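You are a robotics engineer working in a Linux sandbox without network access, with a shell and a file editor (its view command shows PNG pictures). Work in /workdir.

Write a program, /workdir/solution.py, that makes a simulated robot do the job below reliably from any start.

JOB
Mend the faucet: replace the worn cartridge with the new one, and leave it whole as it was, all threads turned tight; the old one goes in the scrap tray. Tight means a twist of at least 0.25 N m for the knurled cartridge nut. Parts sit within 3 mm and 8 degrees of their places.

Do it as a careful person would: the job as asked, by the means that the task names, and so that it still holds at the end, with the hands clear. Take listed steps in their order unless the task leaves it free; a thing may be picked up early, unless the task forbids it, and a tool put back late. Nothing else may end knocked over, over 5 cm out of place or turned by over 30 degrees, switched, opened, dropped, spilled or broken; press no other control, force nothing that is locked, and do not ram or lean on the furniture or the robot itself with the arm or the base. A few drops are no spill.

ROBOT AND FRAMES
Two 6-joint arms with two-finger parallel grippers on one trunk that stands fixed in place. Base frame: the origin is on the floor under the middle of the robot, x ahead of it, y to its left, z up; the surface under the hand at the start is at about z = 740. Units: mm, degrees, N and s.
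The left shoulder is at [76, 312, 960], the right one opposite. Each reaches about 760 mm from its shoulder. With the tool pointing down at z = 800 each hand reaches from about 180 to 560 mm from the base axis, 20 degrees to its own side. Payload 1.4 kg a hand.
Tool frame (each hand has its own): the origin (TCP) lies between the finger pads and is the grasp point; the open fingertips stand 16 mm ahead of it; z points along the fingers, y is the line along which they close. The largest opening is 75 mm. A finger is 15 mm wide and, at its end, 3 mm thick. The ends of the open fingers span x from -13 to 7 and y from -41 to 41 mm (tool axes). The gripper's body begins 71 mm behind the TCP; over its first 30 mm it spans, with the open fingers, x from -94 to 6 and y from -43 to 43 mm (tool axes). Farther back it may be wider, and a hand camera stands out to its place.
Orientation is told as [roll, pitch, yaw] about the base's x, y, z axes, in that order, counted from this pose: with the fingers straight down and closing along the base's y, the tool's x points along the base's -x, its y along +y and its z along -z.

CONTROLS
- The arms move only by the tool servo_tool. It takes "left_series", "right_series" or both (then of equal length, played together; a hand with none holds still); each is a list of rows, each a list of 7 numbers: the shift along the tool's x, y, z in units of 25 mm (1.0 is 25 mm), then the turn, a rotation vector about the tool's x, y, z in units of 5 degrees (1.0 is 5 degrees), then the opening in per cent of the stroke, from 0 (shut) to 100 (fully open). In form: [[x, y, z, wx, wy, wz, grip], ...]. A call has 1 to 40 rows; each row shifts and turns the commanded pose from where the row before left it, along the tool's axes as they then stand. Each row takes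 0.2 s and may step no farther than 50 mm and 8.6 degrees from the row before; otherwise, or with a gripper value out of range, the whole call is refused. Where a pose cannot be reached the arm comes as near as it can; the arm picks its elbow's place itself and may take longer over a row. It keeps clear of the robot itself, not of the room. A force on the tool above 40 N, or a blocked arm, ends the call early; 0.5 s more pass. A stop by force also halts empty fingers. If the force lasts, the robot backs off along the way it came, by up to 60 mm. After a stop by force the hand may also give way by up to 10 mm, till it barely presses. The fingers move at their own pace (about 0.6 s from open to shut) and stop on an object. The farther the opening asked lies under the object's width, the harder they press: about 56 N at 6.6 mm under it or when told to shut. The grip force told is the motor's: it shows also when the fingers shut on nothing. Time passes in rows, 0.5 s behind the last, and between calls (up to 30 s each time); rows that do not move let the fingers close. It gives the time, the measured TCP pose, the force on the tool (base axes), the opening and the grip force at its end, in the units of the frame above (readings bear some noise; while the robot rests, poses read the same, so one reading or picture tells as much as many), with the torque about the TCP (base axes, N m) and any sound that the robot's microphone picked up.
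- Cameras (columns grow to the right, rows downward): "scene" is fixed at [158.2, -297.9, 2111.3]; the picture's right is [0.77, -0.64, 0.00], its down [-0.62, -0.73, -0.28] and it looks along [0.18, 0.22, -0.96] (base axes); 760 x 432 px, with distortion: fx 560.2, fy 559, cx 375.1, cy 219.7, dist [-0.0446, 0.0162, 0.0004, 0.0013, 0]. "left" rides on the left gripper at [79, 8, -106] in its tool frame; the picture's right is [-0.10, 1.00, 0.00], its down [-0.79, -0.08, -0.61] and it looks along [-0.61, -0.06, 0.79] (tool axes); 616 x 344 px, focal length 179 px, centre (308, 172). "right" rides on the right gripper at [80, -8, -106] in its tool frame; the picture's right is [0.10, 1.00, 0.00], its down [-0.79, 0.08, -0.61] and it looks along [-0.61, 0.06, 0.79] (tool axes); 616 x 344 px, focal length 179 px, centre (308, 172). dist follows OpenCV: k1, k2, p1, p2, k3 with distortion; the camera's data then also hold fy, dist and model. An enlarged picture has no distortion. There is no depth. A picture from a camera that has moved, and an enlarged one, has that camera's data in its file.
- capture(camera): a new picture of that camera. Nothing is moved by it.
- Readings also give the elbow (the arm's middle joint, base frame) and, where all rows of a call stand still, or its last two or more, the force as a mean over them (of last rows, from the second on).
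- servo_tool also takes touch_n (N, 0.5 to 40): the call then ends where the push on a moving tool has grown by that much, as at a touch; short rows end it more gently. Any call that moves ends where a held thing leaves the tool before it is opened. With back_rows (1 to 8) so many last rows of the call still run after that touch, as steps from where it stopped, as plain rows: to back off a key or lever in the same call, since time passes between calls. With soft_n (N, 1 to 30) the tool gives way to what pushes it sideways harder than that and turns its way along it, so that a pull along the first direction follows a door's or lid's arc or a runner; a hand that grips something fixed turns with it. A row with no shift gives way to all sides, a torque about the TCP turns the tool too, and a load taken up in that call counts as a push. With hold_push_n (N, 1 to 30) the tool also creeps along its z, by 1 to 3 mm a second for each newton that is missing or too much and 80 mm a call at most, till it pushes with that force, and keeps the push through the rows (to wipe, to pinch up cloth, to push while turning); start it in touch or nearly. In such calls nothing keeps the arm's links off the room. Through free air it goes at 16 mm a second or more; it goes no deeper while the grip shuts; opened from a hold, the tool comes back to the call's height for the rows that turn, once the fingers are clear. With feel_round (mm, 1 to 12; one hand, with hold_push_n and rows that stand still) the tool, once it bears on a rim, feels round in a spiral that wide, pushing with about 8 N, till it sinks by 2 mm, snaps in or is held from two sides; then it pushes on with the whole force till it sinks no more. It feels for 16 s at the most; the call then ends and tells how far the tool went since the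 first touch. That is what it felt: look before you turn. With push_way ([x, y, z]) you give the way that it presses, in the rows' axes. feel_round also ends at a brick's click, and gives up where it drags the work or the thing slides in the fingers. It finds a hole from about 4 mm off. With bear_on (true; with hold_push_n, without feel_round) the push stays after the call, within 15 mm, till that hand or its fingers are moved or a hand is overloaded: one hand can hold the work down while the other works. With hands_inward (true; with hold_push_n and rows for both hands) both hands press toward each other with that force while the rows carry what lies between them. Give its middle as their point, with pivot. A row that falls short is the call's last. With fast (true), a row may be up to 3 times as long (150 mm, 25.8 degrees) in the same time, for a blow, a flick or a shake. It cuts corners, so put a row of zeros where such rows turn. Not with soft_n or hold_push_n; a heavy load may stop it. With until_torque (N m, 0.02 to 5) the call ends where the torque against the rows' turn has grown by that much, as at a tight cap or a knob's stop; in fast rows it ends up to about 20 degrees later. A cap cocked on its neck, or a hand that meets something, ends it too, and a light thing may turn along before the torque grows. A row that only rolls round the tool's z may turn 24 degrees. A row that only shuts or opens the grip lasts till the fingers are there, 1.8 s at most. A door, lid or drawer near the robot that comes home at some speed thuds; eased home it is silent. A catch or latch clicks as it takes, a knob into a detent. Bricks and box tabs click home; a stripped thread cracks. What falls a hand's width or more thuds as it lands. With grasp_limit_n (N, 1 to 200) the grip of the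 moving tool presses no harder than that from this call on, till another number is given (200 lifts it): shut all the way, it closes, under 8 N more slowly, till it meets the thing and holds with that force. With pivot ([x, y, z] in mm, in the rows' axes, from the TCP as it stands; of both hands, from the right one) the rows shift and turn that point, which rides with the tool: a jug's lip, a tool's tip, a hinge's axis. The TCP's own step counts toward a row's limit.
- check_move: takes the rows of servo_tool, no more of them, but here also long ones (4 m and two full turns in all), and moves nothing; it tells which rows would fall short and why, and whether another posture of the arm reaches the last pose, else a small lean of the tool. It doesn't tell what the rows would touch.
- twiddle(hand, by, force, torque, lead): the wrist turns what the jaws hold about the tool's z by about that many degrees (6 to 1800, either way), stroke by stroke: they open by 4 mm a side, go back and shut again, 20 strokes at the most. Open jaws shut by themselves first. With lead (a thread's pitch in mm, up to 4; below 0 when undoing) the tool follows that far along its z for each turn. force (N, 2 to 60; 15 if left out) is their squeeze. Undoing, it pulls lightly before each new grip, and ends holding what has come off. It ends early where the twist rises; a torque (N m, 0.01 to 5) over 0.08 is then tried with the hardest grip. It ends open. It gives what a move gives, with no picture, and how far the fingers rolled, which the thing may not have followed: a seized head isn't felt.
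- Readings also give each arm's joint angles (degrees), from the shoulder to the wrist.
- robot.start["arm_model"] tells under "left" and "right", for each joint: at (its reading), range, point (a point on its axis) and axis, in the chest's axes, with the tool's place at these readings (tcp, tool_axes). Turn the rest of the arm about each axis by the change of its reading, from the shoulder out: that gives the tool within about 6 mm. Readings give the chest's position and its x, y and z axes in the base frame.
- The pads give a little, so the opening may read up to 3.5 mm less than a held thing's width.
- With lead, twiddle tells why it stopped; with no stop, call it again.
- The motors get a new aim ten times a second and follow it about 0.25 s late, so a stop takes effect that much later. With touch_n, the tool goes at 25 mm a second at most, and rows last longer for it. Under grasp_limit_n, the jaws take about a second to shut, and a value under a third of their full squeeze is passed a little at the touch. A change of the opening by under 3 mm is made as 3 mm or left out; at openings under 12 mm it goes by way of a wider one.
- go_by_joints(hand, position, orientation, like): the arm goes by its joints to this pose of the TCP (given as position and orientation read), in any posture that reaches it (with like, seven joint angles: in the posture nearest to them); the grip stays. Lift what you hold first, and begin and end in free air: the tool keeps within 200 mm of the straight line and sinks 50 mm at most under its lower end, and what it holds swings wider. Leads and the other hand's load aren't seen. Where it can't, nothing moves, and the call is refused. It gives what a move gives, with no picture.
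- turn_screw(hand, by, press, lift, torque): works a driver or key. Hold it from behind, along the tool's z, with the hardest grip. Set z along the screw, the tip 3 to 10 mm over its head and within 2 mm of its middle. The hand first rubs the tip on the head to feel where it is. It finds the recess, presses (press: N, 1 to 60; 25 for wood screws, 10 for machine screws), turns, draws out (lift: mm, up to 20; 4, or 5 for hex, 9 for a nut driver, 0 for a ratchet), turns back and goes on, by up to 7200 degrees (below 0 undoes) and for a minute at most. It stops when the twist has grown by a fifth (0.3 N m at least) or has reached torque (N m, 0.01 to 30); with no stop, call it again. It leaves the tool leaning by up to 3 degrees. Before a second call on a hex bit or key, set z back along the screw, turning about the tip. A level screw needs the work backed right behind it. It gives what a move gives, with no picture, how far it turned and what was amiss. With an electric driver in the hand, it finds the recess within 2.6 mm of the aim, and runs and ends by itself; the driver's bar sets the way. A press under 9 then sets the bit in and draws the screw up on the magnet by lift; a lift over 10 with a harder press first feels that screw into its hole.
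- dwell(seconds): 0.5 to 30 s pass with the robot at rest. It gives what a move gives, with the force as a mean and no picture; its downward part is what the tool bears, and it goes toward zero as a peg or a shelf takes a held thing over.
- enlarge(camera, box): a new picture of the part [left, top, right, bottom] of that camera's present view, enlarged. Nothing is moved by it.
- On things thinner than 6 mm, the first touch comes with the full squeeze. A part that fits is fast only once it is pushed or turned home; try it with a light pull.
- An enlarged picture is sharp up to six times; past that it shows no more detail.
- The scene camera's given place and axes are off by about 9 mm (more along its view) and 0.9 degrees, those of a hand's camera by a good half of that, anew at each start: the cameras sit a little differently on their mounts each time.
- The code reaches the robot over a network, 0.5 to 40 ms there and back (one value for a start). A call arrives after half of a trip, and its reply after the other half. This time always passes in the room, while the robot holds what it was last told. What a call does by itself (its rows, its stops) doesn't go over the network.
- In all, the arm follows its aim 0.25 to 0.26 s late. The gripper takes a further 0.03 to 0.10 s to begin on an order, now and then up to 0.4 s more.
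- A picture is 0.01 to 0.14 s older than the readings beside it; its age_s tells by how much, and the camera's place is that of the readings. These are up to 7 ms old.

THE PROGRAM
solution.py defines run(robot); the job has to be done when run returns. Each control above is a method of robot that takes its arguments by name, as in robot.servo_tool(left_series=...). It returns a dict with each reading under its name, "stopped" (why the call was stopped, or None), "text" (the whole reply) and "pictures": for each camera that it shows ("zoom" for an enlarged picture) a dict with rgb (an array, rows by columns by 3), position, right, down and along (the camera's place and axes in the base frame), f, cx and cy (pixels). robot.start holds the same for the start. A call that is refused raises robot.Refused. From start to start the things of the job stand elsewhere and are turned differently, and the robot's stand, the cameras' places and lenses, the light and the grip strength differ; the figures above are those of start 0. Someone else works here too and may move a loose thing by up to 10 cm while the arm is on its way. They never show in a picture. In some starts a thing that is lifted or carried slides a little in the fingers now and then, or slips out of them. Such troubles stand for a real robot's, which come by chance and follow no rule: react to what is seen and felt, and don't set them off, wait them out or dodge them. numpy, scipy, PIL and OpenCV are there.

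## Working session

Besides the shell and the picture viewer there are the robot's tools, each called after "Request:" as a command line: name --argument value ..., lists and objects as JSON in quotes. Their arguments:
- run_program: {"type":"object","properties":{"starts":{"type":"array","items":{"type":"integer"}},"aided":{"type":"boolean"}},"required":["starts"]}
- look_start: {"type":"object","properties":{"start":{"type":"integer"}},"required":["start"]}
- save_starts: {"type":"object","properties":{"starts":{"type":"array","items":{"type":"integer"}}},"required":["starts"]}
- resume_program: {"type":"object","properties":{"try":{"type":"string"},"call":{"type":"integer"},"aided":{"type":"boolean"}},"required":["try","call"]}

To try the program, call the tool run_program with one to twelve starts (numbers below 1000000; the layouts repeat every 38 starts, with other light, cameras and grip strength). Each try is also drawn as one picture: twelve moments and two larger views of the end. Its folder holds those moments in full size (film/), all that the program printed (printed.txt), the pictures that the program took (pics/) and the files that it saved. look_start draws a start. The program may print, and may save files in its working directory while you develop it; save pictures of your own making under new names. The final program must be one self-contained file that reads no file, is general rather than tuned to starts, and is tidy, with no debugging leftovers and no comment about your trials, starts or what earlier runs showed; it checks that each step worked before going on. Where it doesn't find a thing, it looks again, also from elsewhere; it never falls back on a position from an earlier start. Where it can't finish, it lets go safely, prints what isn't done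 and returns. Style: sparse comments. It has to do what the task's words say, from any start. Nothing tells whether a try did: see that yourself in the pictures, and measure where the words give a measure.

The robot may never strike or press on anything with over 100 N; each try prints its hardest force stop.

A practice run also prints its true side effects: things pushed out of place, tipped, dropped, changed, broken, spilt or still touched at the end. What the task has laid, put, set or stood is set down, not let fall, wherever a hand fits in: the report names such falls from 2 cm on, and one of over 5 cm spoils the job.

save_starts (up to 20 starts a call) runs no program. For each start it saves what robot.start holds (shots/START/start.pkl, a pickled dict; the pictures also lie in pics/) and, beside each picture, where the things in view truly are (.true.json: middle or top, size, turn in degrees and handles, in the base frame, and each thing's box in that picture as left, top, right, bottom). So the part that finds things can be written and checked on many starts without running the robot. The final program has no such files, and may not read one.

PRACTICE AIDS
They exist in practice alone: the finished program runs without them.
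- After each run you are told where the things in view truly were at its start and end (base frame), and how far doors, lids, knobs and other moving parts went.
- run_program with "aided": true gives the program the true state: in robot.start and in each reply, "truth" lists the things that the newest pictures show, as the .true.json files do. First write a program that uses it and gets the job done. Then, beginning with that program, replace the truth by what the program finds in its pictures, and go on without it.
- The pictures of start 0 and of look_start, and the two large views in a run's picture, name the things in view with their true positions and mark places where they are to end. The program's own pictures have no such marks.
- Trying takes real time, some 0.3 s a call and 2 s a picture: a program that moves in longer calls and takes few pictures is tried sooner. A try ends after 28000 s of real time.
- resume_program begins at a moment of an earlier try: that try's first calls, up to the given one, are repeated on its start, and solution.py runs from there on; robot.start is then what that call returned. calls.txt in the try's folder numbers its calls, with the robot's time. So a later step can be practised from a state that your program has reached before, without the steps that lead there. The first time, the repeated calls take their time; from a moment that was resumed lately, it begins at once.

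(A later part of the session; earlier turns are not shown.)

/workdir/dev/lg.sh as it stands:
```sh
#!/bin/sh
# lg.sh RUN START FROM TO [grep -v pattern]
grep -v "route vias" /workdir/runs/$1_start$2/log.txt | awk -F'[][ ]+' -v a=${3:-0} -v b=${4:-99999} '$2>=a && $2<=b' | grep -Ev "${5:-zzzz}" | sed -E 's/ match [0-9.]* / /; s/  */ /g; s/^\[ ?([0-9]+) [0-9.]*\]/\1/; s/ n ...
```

```bash
cd /workdir && for s in 0 11 13 4 10; do echo "-- $s"; grep -E "press |snap|pull lag|pop" runs/032_start$s/log.txt | sed -E 's/^\[ *([0-9]+) +[0-9.]+\] +/\1 /' | head -${N:-26} | cut -c1-80; done; for s in 1 14 18 5 6; do echo "-- $s";  grep -E -A1 "snap" runs/032_start$s/log.txt | tail -1 | cut -c1-90;  grep -c "pull lag" runs/032_start$s/log.txt; done
```

```text
-- 0
57 TEXT heard: pop
646 press 9 z 843.9 F [-5.4, 1.3, 7.7] w 52.1
647 press 12 z 843.1 F [0.4, 0.2, 11.1] w 52.1
648 press 15 z 842.1 F [-3.4, 0.7, 13.0] w 52.1
649 press 18 z 841.2 F [-4.7, 0.8, 15.7] w 52.1
650 press 21 z 840.3 F [-1.6, 0.9, 19.6] w 52.1
651 press 24 z 839.4 F [-2.0, 0.3, 22.5] w 52.1
664 press 9 z 873.1 F [-4.7, 1.1, 6.9] w 44.0
665 press 12 z 872.5 F [1.0, -0.3, 11.8] w 44.0
666 press 15 z 871.4 F [-4.7, 1.5, 11.9] w 44.0
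667 press 18 z 870.7 F [-2.1, 1.0, 16.1] w 44.0
668 press 21 z 869.7 F [-2.2, 0.0, 18.9] w 44.0
669 press 24 z 867.8 F [-1.6, -0.7, 22.5] w 44.0
670 press 27 z 866.3 F [-1.0, -0.7, 24.9] w 44.0
671 press 30 z 861.0 F [-1.8, -0.2, 27.5] w 44.0
673 fit TROUBLE the dome does not snap on
736 press 9 z 845.1 F [-3.3, 1.2, 6.9] w 52.1
737 press 12 z 844.2 F [-4.8, 0.9, 10.5] w 52.1
738 press 15 z 843.2 F [-3.3, 1.1, 13.1] w 52.1
739 press 18 z 842.5 F [-1.6, 1.5, 17.4] w 52.1
740 press 21 z 841.4 F [-4.3, 2.2, 20.1] w 52.1
741 press 24 z 840.1 F [-2.3, 1.1, 21.8] w 52.1
751 press 9 z 873.2 F [-1.6, 0.3, 7.1] w 44.2
752 press 12 z 872.3 F [-2.4, 0.4, 9.7] w 44.0
753 press 15 z 871.1 F [-3.2, 1.2, 12.6] w 44.0
754 press 18 z 870.3 F [1.5, -0.5, 17.0] w 44.0
-- 11
49 TEXT heard: pop
625 press 9 z 844.9 F [4.1, 1.1, 10.6] w 52.1
626 press 12 z 843.2 F [-2.8, 0.5, 12.4] w 52.1
627 press 15 z 842.2 F [0.4, -0.1, 15.3] w 52.1
628 press 18 z 841.0 F [-3.9, 0.7, 17.5] w 52.1
629 press 21 z 839.9 F [1.3, 0.4, 22.1] w 52.1
630 press 24 z 838.0 F [-1.4, 0.0, 23.9] w 52.1
643 press 9 z 871.3 F [0.7, 0.6, 9.4] w 44.0
644 press 12 z 870.1 F [3.1, -0.3, 12.9] w 44.0
645 press 15 z 869.1 F [-2.7, 1.5, 14.4] w 44.0
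646 press 18 z 868.2 F [-0.2, 0.5, 18.3] w 44.0
647 press 21 z 867.2 F [-1.7, 0.6, 20.9] w 44.0
648 press 24 z 865.8 F [-4.5, 1.6, 22.4] w 44.0
649 press 27 z 863.6 F [-2.3, 0.7, 26.7] w 44.0
650 press 30 z 858.4 F [-1.9, 0.6, 28.7] w 44.0
652 fit TROUBLE the dome does not snap on
698 press 9 z 842.6 F [-4.1, 0.4, 7.6] w 52.4
699 press 12 z 841.9 F [-2.3, 0.2, 11.7] w 52.4
700 press 15 z 840.7 F [-1.9, -0.1, 13.5] w 52.4
701 press 18 z 839.6 F [-1.8, 0.3, 17.5] w 52.4
702 press 21 z 838.5 F [1.0, 0.8, 20.4] w 52.4
703 press 24 z 837.4 F [-2.3, 0.8, 22.6] w 52.4
712 press 9 z 863.5 F [4.0, 0.3, 9.2] w 49.0
713 press 12 z 862.3 F [1.6, -0.6, 12.9] w 49.0
714 press 15 z 861.4 F [-1.4, 1.5, 12.8] w 49.0
715 press 18 z 860.2 F [0.3, 0.3, 16.7] w 49.0
-- 13
47 TEXT heard: pop
643 press 9 z 845.8 F [-4.0, 0.8, 7.3] w 53.0
644 press 12 z 845.5 F [3.1, -1.0, 12.6] w 53.0
645 press 15 z 844.8 F [1.4, 0.1, 14.4] w 53.0
646 press 18 z 844.0 F [-1.8, 1.2, 17.1] w 53.0
647 TEXT heard: snap
647 press 21 z 842.8 F [-1.6, 0.6, 19.9] w 53.0
-- 4
43 TEXT heard: pop
770 press 9 z 845.2 F [1.5, -0.7, 9.6] w 52.9
771 press 12 z 844.5 F [0.0, 0.4, 11.9] w 52.9
772 press 15 z 844.0 F [1.3, -1.5, 16.1] w 52.9
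773 press 18 z 843.3 F [0.0, -1.3, 18.0] w 52.9
774 press 21 z 841.9 F [-0.2, -0.7, 20.9] w 52.9
775 TEXT heard: snap
775 press 24 z 839.4 F [0.4, -0.1, 23.0] w 52.9
-- 10
44 TEXT heard: pop
580 press 9 z 845.2 F [-2.0, 0.5, 8.8] w 52.6
581 press 12 z 844.8 F [-2.9, 2.0, 11.4] w 52.6
582 press 15 z 844.3 F [-1.7, 0.5, 14.6] w 52.6
583 press 18 z 843.7 F [0.6, 0.0, 18.2] w 52.6
584 TEXT heard: snap
584 press 21 z 841.7 F [-4.2, 1.2, 19.8] w 52.6
-- 1
[ 567  933.2]  press 24 z 841.9 F [-1.7, 0.1, 21.5] w 52.8
0
-- 14
[ 626 1044.4]  press 27 z 865.5 F [0.1, -0.1, 23.8] w 42.6
0
-- 18
[ 604  975.8]  press 24 z 841.4 F [-0.6, -2.3, 21.8] w 52.2
0
-- 5
[ 554  912.6]  press 21 z 843.0 F [0.5, -0.7, 19.5] w 52.9
0
-- 6
[ 565  937.1]  press 24 z 839.7 F [3.7, -1.5, 22.4] w 52.0
0
```

```bash
cd /workdir && for s in 0 11; do echo "-- $s"; grep -E -A1 "snap" runs/032_start$s/log.txt | grep -v TROUBLE | grep -v "^--" | cut -c1-100 | tail -3;  grep -E "pop|sight l dome|enter dome" runs/032_start$s/log.txt | sed -E 's/^\[ *([0-9]+) +[0-9.]+\] +/\1 /; s/ n[0-9] score/ /; s/match.*->//' | grep -E "pop|enter|foot 82" | cut -c1-110 | head -24; done; sh dev/lg.sh 032 0 636 666 press;  sh dev/lg.sh 032 13 632 652 press
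```

```text
-- 0
[1008 1631.3] ===== put the dome on
[1077 1736.9]   TEXT heard: snap
[1077 1736.9]  press 30 z 859.6 F [1.0, -0.4, 26.9] w 43.6
37 sight l dome True  0.66  (513.4,119.7,826.1 y-1.0 t0.0) TRUE [525.0, 130.0] foot 826.0 y0 t0
40 sight l dome True  0.68  (513.5,119.5,826.2 y-0.9 t0.1) TRUE [525.0, 130.0] foot 826.0 y0 t0
50 sight l dome True  0.68  (513.2,119.5,826.2 y-1.0 t0.1) TRUE [525.0, 130.0] foot 826.0 y0 t0
53 sight l dome True  0.65  (513.3,119.5,826.2 y-1.0 t0.1) TRUE [525.0, 130.0] foot 826.0 y0 t0
57 TEXT heard: pop
644 enter dome [2.07 1.53]
656 sight l dome True  0.70  (512.7,121.2,826.7 y-1.1 t0.5) TRUE [525.0, 130.0] foot 827.0 y-3 t0
676 sight l dome True  0.67  (512.5,121.2,827.0 y-1.1 t0.6) TRUE [525.0, 130.0] foot 827.0 y-2 t0
679 sight l dome True  0.64  (512.5,120.9,827.4 y-1.1 t0.1) TRUE [525.0, 130.0] foot 827.0 y-2 t0
689 sight l dome True  0.67  (512.3,120.9,827.6 y-1.1 t0.4) TRUE [525.0, 130.0] foot 827.0 y-2 t0
692 sight l dome True  0.64  (512.4,120.6,827.7 y-1.0 t0.1) TRUE [525.0, 130.0] foot 827.0 y-2 t0
734 enter dome [0.66 1.26]
746 sight l dome True  0.71  (512.5,121.0,826.7 y-1.1 t0.4) TRUE [525.0, 130.0] foot 827.0 y-2 t0
763 sight l dome True  0.67  (512.5,120.7,827.2 y-1.2 t0.7) TRUE [525.0, 130.0] foot 827.0 y-1 t0
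766 sight l dome True  0.65  (512.6,120.5,827.4 y-1.1 t0.0) TRUE [525.0, 130.0] foot 827.0 y-1 t0
826 enter dome [0.69 0.33]
838 sight l dome True  0.66  (512.6,120.6,826.9 y-1.2 t0.3) TRUE [525.0, 130.0] foot 827.0 y-2 t0
858 sight l dome True  0.66  (512.4,120.6,827.2 y-1.2 t0.5) TRUE [525.0, 130.0] foot 827.0 y-6 t0
861 sight l dome True  0.64  (512.5,120.4,827.4 y-1.2 t0.1) TRUE [525.0, 130.0] foot 827.0 y-6 t0
903 enter dome [1.7  0.93]
915 sight l dome True  0.68  (512.6,120.6,826.6 y-1.2 t0.6) TRUE [525.0, 130.0] foot 827.0 y-7 t0
935 sight l dome True  0.68  (512.3,120.7,827.0 y-1.2 t0.6) TRUE [525.0, 130.0] foot 827.0 y-7 t0
938 sight l dome True  0.62  (512.6,120.7,827.4 y-1.2 t0.1) TRUE [525.0, 130.0] foot 827.0 y-7 t0
981 enter dome [-0.18 -1.38]
-- 11
[ 652 1076.2] ===== put the dome on
[ 718 1174.4]   TEXT heard: snap
[ 718 1174.4]  press 27 z 855.3 F [-4.4, 1.7, 24.6] w 49.0
38 sight l dome True  0.72  (509.2,225.6,826.1 y-3.2 t0.4) TRUE [525.0, 230.0] foot 826.0 y0 t0
41 sight l dome True  0.71  (509.0,225.5,826.1 y-3.1 t0.3) TRUE [525.0, 230.0] foot 826.0 y0 t0
49 TEXT heard: pop
623 enter dome [-0.73  0.74]
635 sight l dome True  0.75  (508.7,225.3,827.1 y-3.1 t0.3) TRUE [525.0, 230.0] foot 827.0 y3 t0
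655 sight l dome True  0.71  (508.5,225.1,827.4 y-3.0 t0.2) TRUE [525.0, 230.0] foot 827.0 y2 t0
658 sight l dome True  0.71  (508.3,225.2,827.6 y-3.0 t0.1) TRUE [525.0, 230.0] foot 827.0 y2 t0
696 enter dome [0.34 1.38]
708 sight l dome True  0.71  (507.9,226.0,826.9 y-3.1 t0.2) TRUE [525.0, 230.0] foot 827.0 y1 t0
636 bring [ 0 0 61] () -> [ 2.29 -0.31 60.14]
637 bring [ 0. 0. 20.7] () -> [ 1.56 -1.22 19.3 ]
638 sight_held dome True n2 score 0.71 -> (514.4,119.8,845.2 y-1.2 t0.2) TRUE [526, 130] foot 844 y-1 t0
638 sight l faucet True 0.69 -> (512.3,121,740 y-1 t0) 
639 bring [ 0. 0. 20.7] () -> [ 2.05 -0.75 19.04]
644 bring [0. 0. 7.7] () -> [2.07 1.53 8. ]
644 enter dome [2.07 1.53]
645 bring [ 2.07 1.53 -10. ] ((0, 0, 0),) -> [1.85 1.28 0.68]
656 sight l faucet True 0.69 -> (512.6,121.2,740 y-1.1 t0) 
656 sight l dome True n3 score 0.70 -> (512.7,121.2,826.7 y-1.1 t0.5) TRUE [525, 130] foot 827 y-3 t0
632 sight_held dome True n2 score 0.77 -> (470.1,121.9,889.2 y-2.7 t0.2) TRUE [478, 129] foot 889 y0 t0
632 sight l faucet True 0.65 -> (468.8,121.9,740 y-2.7 t0) 
633 bring [ 0 0 61] () -> [ 1.25 -0.09 61.57]
634 bring [ 0. 0. 20.7] () -> [-2.04 0.28 19.03]
635 sight_held dome True n2 score 0.66 -> (466.9,122.5,844.8 y-2.6 t0.3) TRUE [475, 131] foot 844 y0 t1
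635 sight l faucet True 0.67 -> (468.7,121.8,740 y-2.6 t0) 
636 bring [ 0. 0. 20.7] () -> [-1.49 0.49 19.38]
641 bring [0. 0. 7.7] () -> [-1.15 -1.37 5.91]
641 enter dome [-1.15 -1.37]
642 bring [ -1.15 -1.37 -10. ] ((0, 0, 0),) -> [-0.92 -1.98 1.39]
647 TEXT heard: snap
652 sight l faucet True 0.64 -> (468.6,121.7,740 y-2.6 t0) 
652 sight l dome True n3 score 0.64 -> (468.4,121.6,826.5 y-2.6 t0.4) TRUE [475, 130] foot 826 y1 t0
```

```bash
cd /workdir && sh dev/lg.sh 032 3 520 700 "travel|sight l faucet" | head -40; echo; grep -n -B12 "does not sit" runs/032_start13/log.txt | cut -d- -f2- | sed -E 's/^\[ *([0-9]+) +[0-9.]+\] +/\1 /; s/ n[0-9] score/ /; s/match.*->//' | cut -c1-130
```

```text
524 tighten TRUE [475, 180] foot 828 y-32 t0
524 ===== put the ring on
524 plan ring left (440.4,396.9,758 y75 t0) stops False
527 sight l ring True 0.79 -> (441.2,400.1,740 y-0 t0) TRUE [443, 403] foot 740 y1 t0
530 sight l ring True 0.72 -> (441.2,399.4,740 y-0 t0) TRUE [443, 403] foot 740 y1 t0
533 close_on ring True w 32 tool (439.1,397.2,757.7 y75.2 t0.3)
535 pick ring True
537 sight_held ring True n2 score 0.75 -> (467,174.7,887.8 y0.2 t0.2) TRUE [473, 181] foot 889 y2 t0
538 bring [ 0 0 44] () -> [ 0.62 0.54 43.64]
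539 bring [ 0. 0. 17.] () -> [-1.12 -0.27 16.95]
540 sight_held ring True n2 score 0.72 -> (467.6,173.6,860.1 y-0.2 t0.6) TRUE [474, 179] foot 860 y1 t0
541 bring [ 0. 0. 17.] () -> [ 1.6 -0.06 16.04]
546 bring [0. 0. 4.] () -> [-1.66 -0.68 12.6 ]
547 bring [ 0.25 0.25 17. ] () -> [ 0.95 0.2 20.01]
550 bring [0.25 0.25 4. ] () -> [-0.05 0.51 2.78]
550 enter ring [-0.05 0.51]
551 bring [ -0.05 0.51 -10. ] ((0, 0, 0),) -> [ 0.47 1.13 -0.56]
555 sight l ring True n3 score 0.75 -> (468.1,174,846.2 y-0.1 t0.7) TRUE [475, 180] foot 843 y1 t0
555 fit TROUBLE the ring does not sit right
555 ===== put the ring on
555 plan ring left (467.2,170.9,864.2 y74.9 t0.7) stops False
558 sight l ring True 0.75 -> (468.3,173.4,845.8 y-0.1 t1.1) TRUE [475, 180] foot 843 y1 t0
561 sight l ring True 0.76 -> (468.2,173.8,845.1 y-0.1 t1) TRUE [475, 180] foot 843 y1 t0
566 close_on ring True w 32 tool (467.6,170.2,862.3 y75.1 t1)
568 pick ring True
570 sight_held ring True n2 score 0.71 -> (439.4,403.2,819.3 y-0.1 t0.5) TRUE [442, 406] foot 819 y-1 t1
576 lower (440,400,740 y0 t0)
577 sight l ring True 0.80 -> (439.1,399.4,740 y-0 t0) TRUE [442, 404] foot 740 y-1 t0
577 plan ring left (438.3,396.5,758 y75 t0) stops False
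580 sight l ring True 0.78 -> (439.2,401.2,740 y0 t0) TRUE [442, 404] foot 740 y-1 t0
583 sight l ring True 0.73 -> (439.1,401.1,740 y-0 t0) TRUE [442, 404] foot 740 y-1 t0
587 close_on ring True w 32 tool (438.9,399.1,758.2 y75.1 t0.1)
589 pick ring True
591 sight_held ring True n2 score 0.69 -> (467.3,172.5,884.8 y-0.2 t0.4) TRUE [473, 179] foot 886 y-1 t0
592 bring [ 0 0 44] () -> [-1.67 0.13 42.16]
593 bring [ 0. 0. 17.] () -> [-1.35 0.34 15.88]
594 sight_held ring True n2 score 0.75 -> (467,173.8,858.9 y-0.1 t0.6) TRUE [473, 178] foot 859 y-1 t0
595 bring [ 0. 0. 17.] () -> [ 0.45 -0.61 16.46]
596 bring [0. 0. 4.] () -> [-0.31 1.25 3.06]
596 enter ring [-0.31 1.25]

559 sight_held ring True  0.72  (471.4,124.4,886.4 y-2.5 t2.7) TRUE [479.0, 131.0] foot 885.0 y-5 t4
559 sight l faucet True  0.70  (469.2,122.5,740.0 y-2.6 t0.0) 
560 bring [ 0  0 44] () -> [ 0.09  0.56 43.21]
561 bring [ 0.  0. 17.] () -> [-0.1   0.25 17.12]
562 sight_held ring True  0.74  (469.1,122.9,859.8 y-2.5 t0.7) TRUE [476.0, 132.0] foot 860.0 y-4 t1
562 sight l faucet True  0.68  (469.1,122.0,740.0 y-2.6 t0.0) 
563 bring [ 0.  0. 17.] () -> [-0.46  0.19 17.34]
564 bring [0. 0. 4.] () -> [-0.35 -0.04  3.33]
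564 enter ring [-0.35 -0.04]
565 bring [ -0.35  -0.04 -10.  ] ((0, 0, 0),) -> [-0.49  0.53 -0.19]
569 sight l faucet True  0.71  (468.9,122.0,740.0 y-2.5 t0.0) 
569 sight l ring True  0.77  (468.4,121.7,845.8 y-2.5 t0.8) TRUE [475.0, 130.0] foot 843.0 y-5 t0
252:[ 569  975.8] fit TROUBLE the ring does not sit right
```

```bash
cd /workdir && sh dev/lg.sh 032 8 200 700 "sight l faucet" | head -32; echo; sh dev/lg.sh 032 4 100 330 "sight|travel" | grep -E "screw|stroke|TROUBLE" | cut -c1-120 | head -30
```

```text
204 close_on nut True w 47.2 tool (477.5,176.4,853 y-7.1 t10.1)
206 pick nut True
207 travel l (475.7,400,839 y0 t10) err [-0.9 -0.74 -2.31]
208 sight_held nut True n2 score 0.70 -> (479.7,399.2,817.9 y-0.2 t0.4) TRUE [472, 406] foot 818 y59 t1
214 lower (480,400,740 y0 t0)
215 sight l nut True 0.77 -> (479.1,400.4,740 y0 t0) TRUE [473, 406] foot 740 y60 t0
215 ===== put the worn cartridge in the scrap tray
215 plan worn cartridge left (484.7,178.3,857.5 y-112.2 t0) stops True
217 travel l (484.7,178.3,900.5 y-112.2 t0) err [2.08 2.13 4.71]
218 sight l worn cartridge True 0.66 -> (484.8,175,802.1 y-7.4 t0.2) TRUE [475, 181] foot 802 y0 t0
221 sight l worn cartridge True 0.67 -> (484.9,174.5,802.3 y-7.3 t0.3) TRUE [475, 181] foot 802 y0 t0
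226 close_on worn cartridge True w 22.8 tool (486.8,176.6,858.1 y-112.3 t0.4)
228 pick worn cartridge True
229 travel l (362.1,-37.9,875.5 y-135 t0) err [-5.9 4.98 -6.95]
230 sight_held worn cartridge True n2 score 0.67 -> (353.6,-33.3,812.5 y-30.4 t1.6) TRUE [346, -31] foot 808 y-23 t2
236 lower (360,-40,740 y-30 t0)
237 sight l worn cartridge True 0.61 -> (357,-36.6,740 y-30.3 t0) TRUE [350, -34] foot 740 y-23 t0
237 plan worn cartridge right (359.1,-38.8,795.5 y134.7 t0) stops False
237 travel TROUBLE the arm cannot reach that far
237 travel TROUBLE the arm cannot reach that far
237 find TROUBLE the arm cannot reach that far
237 ===== put the worn cartridge in the scrap tray
237 plan worn cartridge right (359.1,-38.8,795.5 y134.7 t0) stops False
237 travel TROUBLE the arm cannot reach that far
237 travel TROUBLE the arm cannot reach that far
237 find TROUBLE the arm cannot reach that far
237 ===== put the worn cartridge in the scrap tray
237 plan worn cartridge right (359.1,-38.8,795.5 y134.7 t0) stops False
237 travel TROUBLE the arm cannot reach that far
237 travel TROUBLE the arm cannot reach that far
237 find TROUBLE the arm cannot reach that far
237 ===== put the worn cartridge in the scrap tray

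108 screw (np.float64(126), 180, 10) twist 0.00 rose 0.9 w 47 .00 TRUE [525, 130] foot 829 y17 t0
120 screw (np.float64(126), 180, 10) twist 0.03 rose 1.9 w 47.3 .03 TRUE [525, 130] foot 830 y142 t0
128 screw (np.float64(126), 180, 10) twist 0.04 rose 0.7 w 46.8 .04 TRUE [525, 130] foot 831 y-92 t0
139 screw (np.float64(126), 180, 10) twist 0.00 rose 0.5 w 47.5 .00 TRUE [525, 130] foot 831 y34 t0
151 screw (np.float64(126), 180, 10) twist 0.08 rose 1.9 w 46.9 .08 TRUE [525, 130] foot 832 y159 t0
158 screw (np.float64(126), 180, 10) twist 0.11 rose 0.9 w 47.2 .11 TRUE [525, 130] foot 832 y-75 t0
167 screw (np.float64(126), 180, 10) twist 0.11 rose 0.4 w 47.3 .11 TRUE [525, 130] foot 833 y50 t0
179 screw (np.float64(126), 180, 10) twist 0.09 rose 0.7 w 46.9 .09 TRUE [525, 130] foot 833 y175 t0
190 screw (np.float64(126), 180, 10) twist 0.10 rose 0.4 w 47.5 .10 TRUE [525, 130] foot 834 y-59 t0
201 screw (np.float64(126), 180, 10) twist 0.04 rose 4.8 w 46.9 .04 TRUE [525, 130] foot 834 y67 t1
209 screw (np.float64(126), 180, 10) twist 0.04 rose 2.9 w 47.3 .04 TRUE [525, 130] foot 834 y-166 t1
220 screw (np.float64(126), 180, 10) twist 0.04 rose 3.3 w 47 .04 TRUE [525, 130] foot 834 y-42 t0
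230 screw (np.float64(126), 180, 10) twist 0.03 rose 1.8 w 46.8 .03 TRUE [525, 130] foot 834 y86 t1
241 screw (np.float64(126), 180, 10) twist 0.02 rose 3.5 w 47.5 .02 TRUE [525, 130] foot 834 y-148 t1
250 screw (np.float64(126), 180, 10) twist 0.01 rose 2.9 w 46.8 .01 TRUE [525, 130] foot 833 y-23 t2
261 screw (np.float64(126), 180, 10) twist 0.04 rose 2.4 w 47.3 .04 TRUE [525, 130] foot 834 y102 t1
272 screw (np.float64(126), 180, 10) twist 0.01 rose 4.4 w 46.9 .01 TRUE [525, 130] foot 835 y-136 t0
280 screw (np.float64(126), 180, 10) twist 0.04 rose 3.9 w 47.2 .04 TRUE [525, 130] foot 834 y-9 t0
285 stroke (-10, np.float64(-85.5), np.float64(40.5))
302 screw (np.float64(126), 180, 10) twist 0.72 rose 3.4 w 46.8 .72 TRUE [525, 130] foot 834 y-6 t0
312 screw (np.float64(126), 180, 10) twist 0.79 rose 1.3 w 46.8 .79 TRUE [525, 130] foot 834 y-6 t0
323 screw (np.float64(126), 180, 10) twist 0.04 rose 4.6 w 47.2 .04 TRUE [526, 129] foot 837 y120 t1
```

```bash
cd /workdir && wc -l src/*.py && cat src/a_geom.py src/c_parts.py
```

```text
  228 src/a_geom.py
  170 src/b_vision.py
  103 src/c_parts.py
   58 src/d_chain.py
  208 src/e_arm.py
  398 src/f_bench.py
  426 src/g_job.py
 1591 total
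"""Mend the faucet: take it apart, swap the cartridge, and put it together again.

Lengths are in mm and angles in degrees; poses are 4 x 4 matrices.
"""
import itertools
from collections import namedtuple
from contextlib import contextmanager
from functools import partial

import cv2
import numpy as np
from scipy.spatial.transform import Rotation

TABLE = 740.0
UP = np.array([0.0, 0.0, 1.0])
TOOL_DOWN = np.diag([-1.0, 1.0, -1.0])


class Trouble(Exception):
    """A step that could not be done."""


class Dropped(Trouble):
    """The held part has left the fingers."""


# ---------------------------------------------------------------- poses

def rot(vector):
    return cv2.Rodrigues(np.radians(np.asarray(vector, float)))[0]


def pose(place=(0, 0, 0), turn=(0, 0, 0)):
    T = np.eye(4)
    T[:3, :3] = turn if np.ndim(turn) == 2 else rot(turn)
    T[:3, 3] = place
    return T


def inv(T):
    return pose(-T[:3, :3].T @ T[:3, 3], T[:3, :3].T)


def apply(T, points):
    return np.asarray(points, float) @ T[:3, :3].T + T[:3, 3]


def between(A, B):
    """Shift and rotation vector that lead from A to B, in the axes of A."""
    D = inv(A) @ B
    return np.r_[D[:3, 3], Rotation.from_matrix(D[:3, :3]).as_rotvec(degrees=True)]


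def stepped(T, step):
    return T @ pose(step[:3], step[3:])


def shifted(T, by):
    return pose(by) @ T


def raised(T, by):
    return shifted(T, UP * by)


def spun(T, point, angle):
    """T turned about the vertical through a point."""
    return upright(point, angle) @ pose(-np.asarray(point)) @ T


def upright(place, yaw=0.0):
    return pose(place, (0, 0, yaw))


def yaw_of(T):
    return float(np.degrees(np.arctan2(T[1, 0] - T[0, 1], T[0, 0] + T[1, 1])))


def tilt_of(T):
    return float(np.degrees(np.arccos(np.clip(T[2, 2], -1, 1))))


def wrap(angle, period=360.0):
    return (angle + period / 2) % period - period / 2


def norm(v):
    return float(np.linalg.norm(v))


def padded(points, margin):
    return np.vstack([points + step * margin for step in (*np.eye(3), *-np.eye(3))])


def spread(*sigmas):
    return np.diag(np.square(np.array(sigmas, float)))


def jacobian(pose_at, count):
    """How a pose moves, in its own axes, with each of the numbers it depends on."""
    base = pose_at(np.zeros(count))
    return np.transpose([between(base, pose_at(e * 0.01)) for e in np.eye(count)]) * 100


def eased(length):
    """Fractions of a way, for steps of at most 1 that begin and end gently."""
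    for count in itertools.count(max(1, int(length))):
        middles = np.arange(count) + 0.5
        steps = np.minimum(1, np.minimum(middles, count - middles) / 2.5)
        if steps.sum() >= length:
            return np.cumsum(steps) / steps.sum()


def tool_at(place, yaw, tilt=0.0):
    """The tool pointing down, turned about the vertical and leant about the line the fingers close on."""
    return upright(place, yaw) @ pose(turn=TOOL_DOWN @ rot((0, tilt, 0)))


# ---------------------------------------------------------------- shapes

def line(a, b, weight, gap=2.0):
    """Edge samples as rows: point, tangent, weight."""
    a, b = np.array(a, float), np.array(b, float)
    n = max(2, int(norm(b - a) / gap))
    points = a + np.outer((np.arange(n) + 0.5) / n, b - a)
    return np.c_[points, np.tile((b - a) / norm(b - a), (n, 1)), np.full(n, weight)]


def circle(radius, z, weight, x=0.0, y=0.0):
    n = max(12, int(radius * 2.6))
    a = np.arange(n) * 2 * np.pi / n
    c, s = np.cos(a), np.sin(a)
    return np.c_[x + radius * c, y + radius * s, np.full(n, z), -s, c, 0 * a, np.full(n, weight)]


class Round:
    """A turned solid. Its outline and its bore are lists of (radius, z, weight of that edge)."""

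    def __init__(self, outline, bore=(), sides=1.0, at=np.eye(4)):
        self.outline, self.bore = np.array(outline, float), np.array(bore, float).reshape(-1, 3)
        self.sides, self.at, self.back = sides, at, inv(at)
        rims = [circle(*rim) for rim in [*outline, *bore] if rim[2]]
        self.rims = np.vstack(rims) if rims else np.zeros((0, 7))

    def edges(self, eye):
        eye = apply(self.back, eye)
        found = [self.rims]
        for (r0, z0, _), (r1, z1, _) in zip(self.outline, self.outline[1:]):
            if z1 - z0 < 3 or not self.sides:
                continue
            cosine = (r0 + (r1 - r0) * (eye[2] - z0) / (z1 - z0)) / max(norm(eye[:2]), 1e-6)
            for side in (-1, 1) if abs(cosine) < 0.95 else ():
                a = np.arctan2(eye[1], eye[0]) + side * np.arccos(cosine)
                c, s = np.cos(a), np.sin(a)
                found.append(line((r0 * c, r0 * s, z0), (r1 * c, r1 * s, z1), self.sides, 2.5))
        e = np.vstack(found)
        return np.c_[apply(self.at, e[:, :3]), e[:, 3:6] @ self.at[:3, :3].T, e[:, 6]]

    def contains(self, points, skin=0.25):
        p = apply(self.back, points)
        r, z = np.hypot(p[..., 0], p[..., 1]), p[..., 2]
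        low, high = self.outline[0, 1] + skin, self.outline[-1, 1] - skin
        inside = (z > low) & (z < high) & (r < np.interp(z + skin, self.outline[:, 1], self.outline[:, 0]) - skin)
        if len(self.bore):
            inside &= r > np.interp(z, self.bore[:, 1], self.bore[:, 0]) + skin
        return inside


class Block:
    """A box, with weights for its bottom, upright and top edges."""

    def __init__(self, low, high, weights, gap=2.0):
        self.low, self.high = np.array(low, float), np.array(high, float)
        (x0, y0, z0), (x1, y1, z1) = low, high
        ring = [(x0, y0), (x1, y0), (x1, y1), (x0, y1)]
        found = [np.zeros((0, 7))]
        for a, b in zip(ring, ring[1:] + ring[:1]):
            ends = [((*a, z0), (*b, z0)), ((*a, z0), (*a, z1)), ((*a, z1), (*b, z1))]
            found += [line(*end, weight, gap) for end, weight in zip(ends, weights) if weight]
        self.lines = np.vstack(found)

    def edges(self, eye):
        return self.lines

    def contains(self, points, skin=0.25):
        return np.all((points > self.low + skin) & (points < self.high - skin), axis=-1)


class Marks:
    """Edges that are drawn on a surface."""

    def __init__(self, *samples):
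        self.lines = np.vstack(samples)

    def edges(self, eye):
        return self.lines

    def contains(self, points, skin=0.25):
        return np.zeros(points.shape[:-1], bool)


class Placed:
    """A piece of a shape, set at a pose within a larger shape."""

    def __init__(self, piece, at):
        self.piece, self.at, self.back = piece, at, inv(at)

    def edges(self, eye):
        e = self.piece.edges(apply(self.back, eye))
        return np.c_[apply(self.at, e[:, :3]), e[:, 3:6] @ self.at[:3, :3].T, e[:, 6]]

    def contains(self, points, skin=0.25):
        return self.piece.contains(apply(self.back, points), skin)


def hidden(points, eye, solids):
    """Which points are hidden from the eye by the solids, given as (shape, pose)."""
    rays = eye - points
    rays /= np.linalg.norm(rays, axis=1)[:, None]
    steps = np.r_[0.7, 1.3, 2:30:1.5, 30:170:3.5]
    samples = points[:, None] + rays[:, None] * steps[:, None]
    blocked = np.zeros(len(points), bool)
    for shape, T in solids:
        local = apply(inv(T), samples)
        for piece in shape:
            blocked |= piece.contains(local).any(axis=1)
    return blocked


# ---------------------------------------------------------------- the faucet and its parts
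# Each has its origin in the middle of its foot; spout, lug and blade point along its y.

BODY = [
    Block((-55, -42, 0), (55, 42, 8.2), (0.3, 0, 1), 3),
    Marks(*[circle(3.6, 9.6, 2, x, y) for x in (-45.05, 45.05) for y in (-32.2, 32.2)]),
    Round([(30.1, 9.3, 0.5), (30.1, 11.3, 0), (26.8, 11.31, 0.7), (26.8, 85.65, 1)], sides=0.4),
    Round([(20.5, 86, 0.3), (20.5, 95.7, 1)], [(17.9, 86, 0), (17.9, 95.7, 1)]),
    Round([(12, 20, 0), (12, 114, 0.2)], sides=0.2, at=pose((0, 0, 44.5), (-80, 0, 0)))]
STEM = Block((-4.9, -4.9, 54.1), (4.9, 4.9, 75.7), (1, 1, 1), 1.3)
BARREL = Round([(17.5, 0, 1), (17.5, 7.1, 1), (17.5, 35.1, 1), (16.5, 35.8, 0.3), (12, 35.81, 0.5), (12, 53, 1), (11, 54.1, 0.5)])
LUG = Block((-2.5, 17, 26), (2.5, 19.9, 34.9), (1, 1, 1), 1.2)
RING = [Round([(16.55, 0, 1), (16.55, 10.55, 1)], [(12.6, 0, 1), (12.6, 10.55, 1)])]
NUT = [Round([(23.85, 0, 0.7), (23.85, 14.7, 1)], [(20.6, 0, 0.5), (20.6, 11.4, 0), (12.4, 11.5, 1), (12.4, 14.7, 1)])]
DOME = [Round([(26.85, 0, 0.5), (26.85, 20.3, 0.7), (21.3, 32, 1.5)], [(24.7, 0, 0.5), (24.7, 20.3, 0), (17.9, 32, 1.5)], sides=0.5)]
LEVER = [
    Block((-15, -15, 0), (15, 15, 16.6), (1, 0.7, 0.5)),
    Block((-14.2, -14.2, 16.6), (14.2, 14.2, 23.3), (0, 0, 0.8)),
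    Block((-7.6, 15, 18), (7.6, 86, 22.5), (0.4, 0, 0.6), 3),
    Marks(*[circle(2.45, 23.6, 2, x, 6.7) for x in (-4.05, 4.05)])]
TRAY = [Block(low, high, (0.5, 0, 1), 4) for low, high in [
    ((-50, -53, 0), (-46, 53, 22)), ((46, -53, 0), (50, 53, 22)), ((-38, -65, 0), (38, -61, 22)), ((-38, 61, 0), (38, 65, 22))]]
TRAY.append(Block((-46, -61, 0), (46, 61, 4), (0, 0, 0)))
PITCH, THREAD = 1.5, 6.0


class Thing:
    """Something that stands on the table, or on another thing.

    It shows from above as a patch of `colour` and `area`; `turns` are the ways it may lie along that patch.
    """

    def __init__(self, name, shape, colour, area, level, turns=(0,)):
        self.name, self.shape, self.colour, self.area, self.level, self.turns = name, shape, colour, area, level, turns
        self.points = np.vstack([piece.edges(np.array([300.0, 0, 0]))[:, :3] for piece in shape])[::3]
        self.base, self.at, self.seen_by, self.flat, self.fallen = None, None, None, True, False

    @property
    def T(self):
        return self.at if self.base is None else self.base.T @ self.at

    def put(self, T, seen_by=None):
        self.at, self.seen_by = upright((*T[:2, 3], TABLE), yaw_of(T)), seen_by

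    def lies(self, place, yaw):
        """The poses that it may have, standing where its patch is."""
        return [upright((*place, TABLE), yaw + turn) for turn in self.turns]

    def tumbled(self, place, yaw):
        return []


class Part(Thing):
    """A part of the faucet.

    The fingers read `width` on it and reach down to `tips` above its foot. Its foot sits at `seat` above the
    table, begins to fit closely at `mouth`, within `capture` of the axis, and is off the faucet at `clear`.
    `tumbles` are the turns that lead to its other ways of lying.
    """

    def __init__(self, *looks, width, tips, seat, mouth, capture, tumbles, clear=138, lean=0,
                 yaws=range(-180, 180, 15), tilts=(0, -5, -10, -15, -20)):
        super().__init__(*looks)
        self.width, self.tips, self.seat, self.mouth, self.capture = width, tips, seat, mouth, capture
        self.tumbles, self.clear, self.lean, self.opening = tumbles, clear, lean, min(75, width + 22)
        self.grasps = np.array([self.grasp(yaw, tilt) for yaw in yaws for tilt in tilts])

    def grasp(self, yaw, tilt):
        """The tool's pose in the part's axes."""
        lean = np.radians(tilt)
        lowest = 8 * np.cos(lean) + max(-10 * np.sin(lean), 4 * np.sin(lean))
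        return tool_at((0, 0, self.tips + lowest), yaw, tilt) @ pose((3, 0, -8))

    def put(self, T, seen_by=None):
        """Note that it lies loose at T; if that is nearly flat on the table, it lies exactly so."""
        off, hinge = wrap(tilt_of(T), 90), np.cross(T[:3, 2], UP)
        levelled = pose(T[:3, 3], rot(off * hinge / max(norm(hinge), 1e-9)) @ T[:3, :3])
        gap = apply(levelled, self.points)[:, 2].min() - TABLE
        self.flat = abs(off) < 6 and abs(gap) < 4
        self.base, self.at, self.seen_by, self.fallen = None, raised(levelled, -gap) if self.flat else T, seen_by, False

    def lose(self, T):
        """Note that it was last known at T, and may now lie in any way."""
        self.base, self.at, self.seen_by, self.fallen = None, T, None, True

    def resting(self, turn):
        """Its pose after a turn, with its middle over the origin and its lowest point on that."""
        points = apply(pose(turn=turn), self.points)
        return pose(-np.r_[(points.min(0) + points.max(0))[:2] / 2, points[:, 2].min()], turn)

    def lies(self, place, yaw):
        if len(self.turns) == 1:
            yaw = yaw_of(self.T)
        return [T @ self.resting((0, 0, 0)) for T in super().lies(place, yaw)]

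    def tumbled(self, place, yaw):
        return [upright((*place, TABLE), yaw + step) @ self.resting(turn) for turn in self.tumbles for step in range(0, 360, 30)]


def cartridge(name, colour):
    return Part(name, [BARREL, STEM, LUG], colour, 1300, 28, (0, 22, 45, 67), width=22.7, tips=39.5, seat=62, mouth=96,
                capture=1.5, tumbles=[(90, 0, 0), (85, -35, 35)], clear=96, tilts=(0, -10, -20, -30, -40, -50, -60, -90, -110, 40, 50, 90, 110))
```

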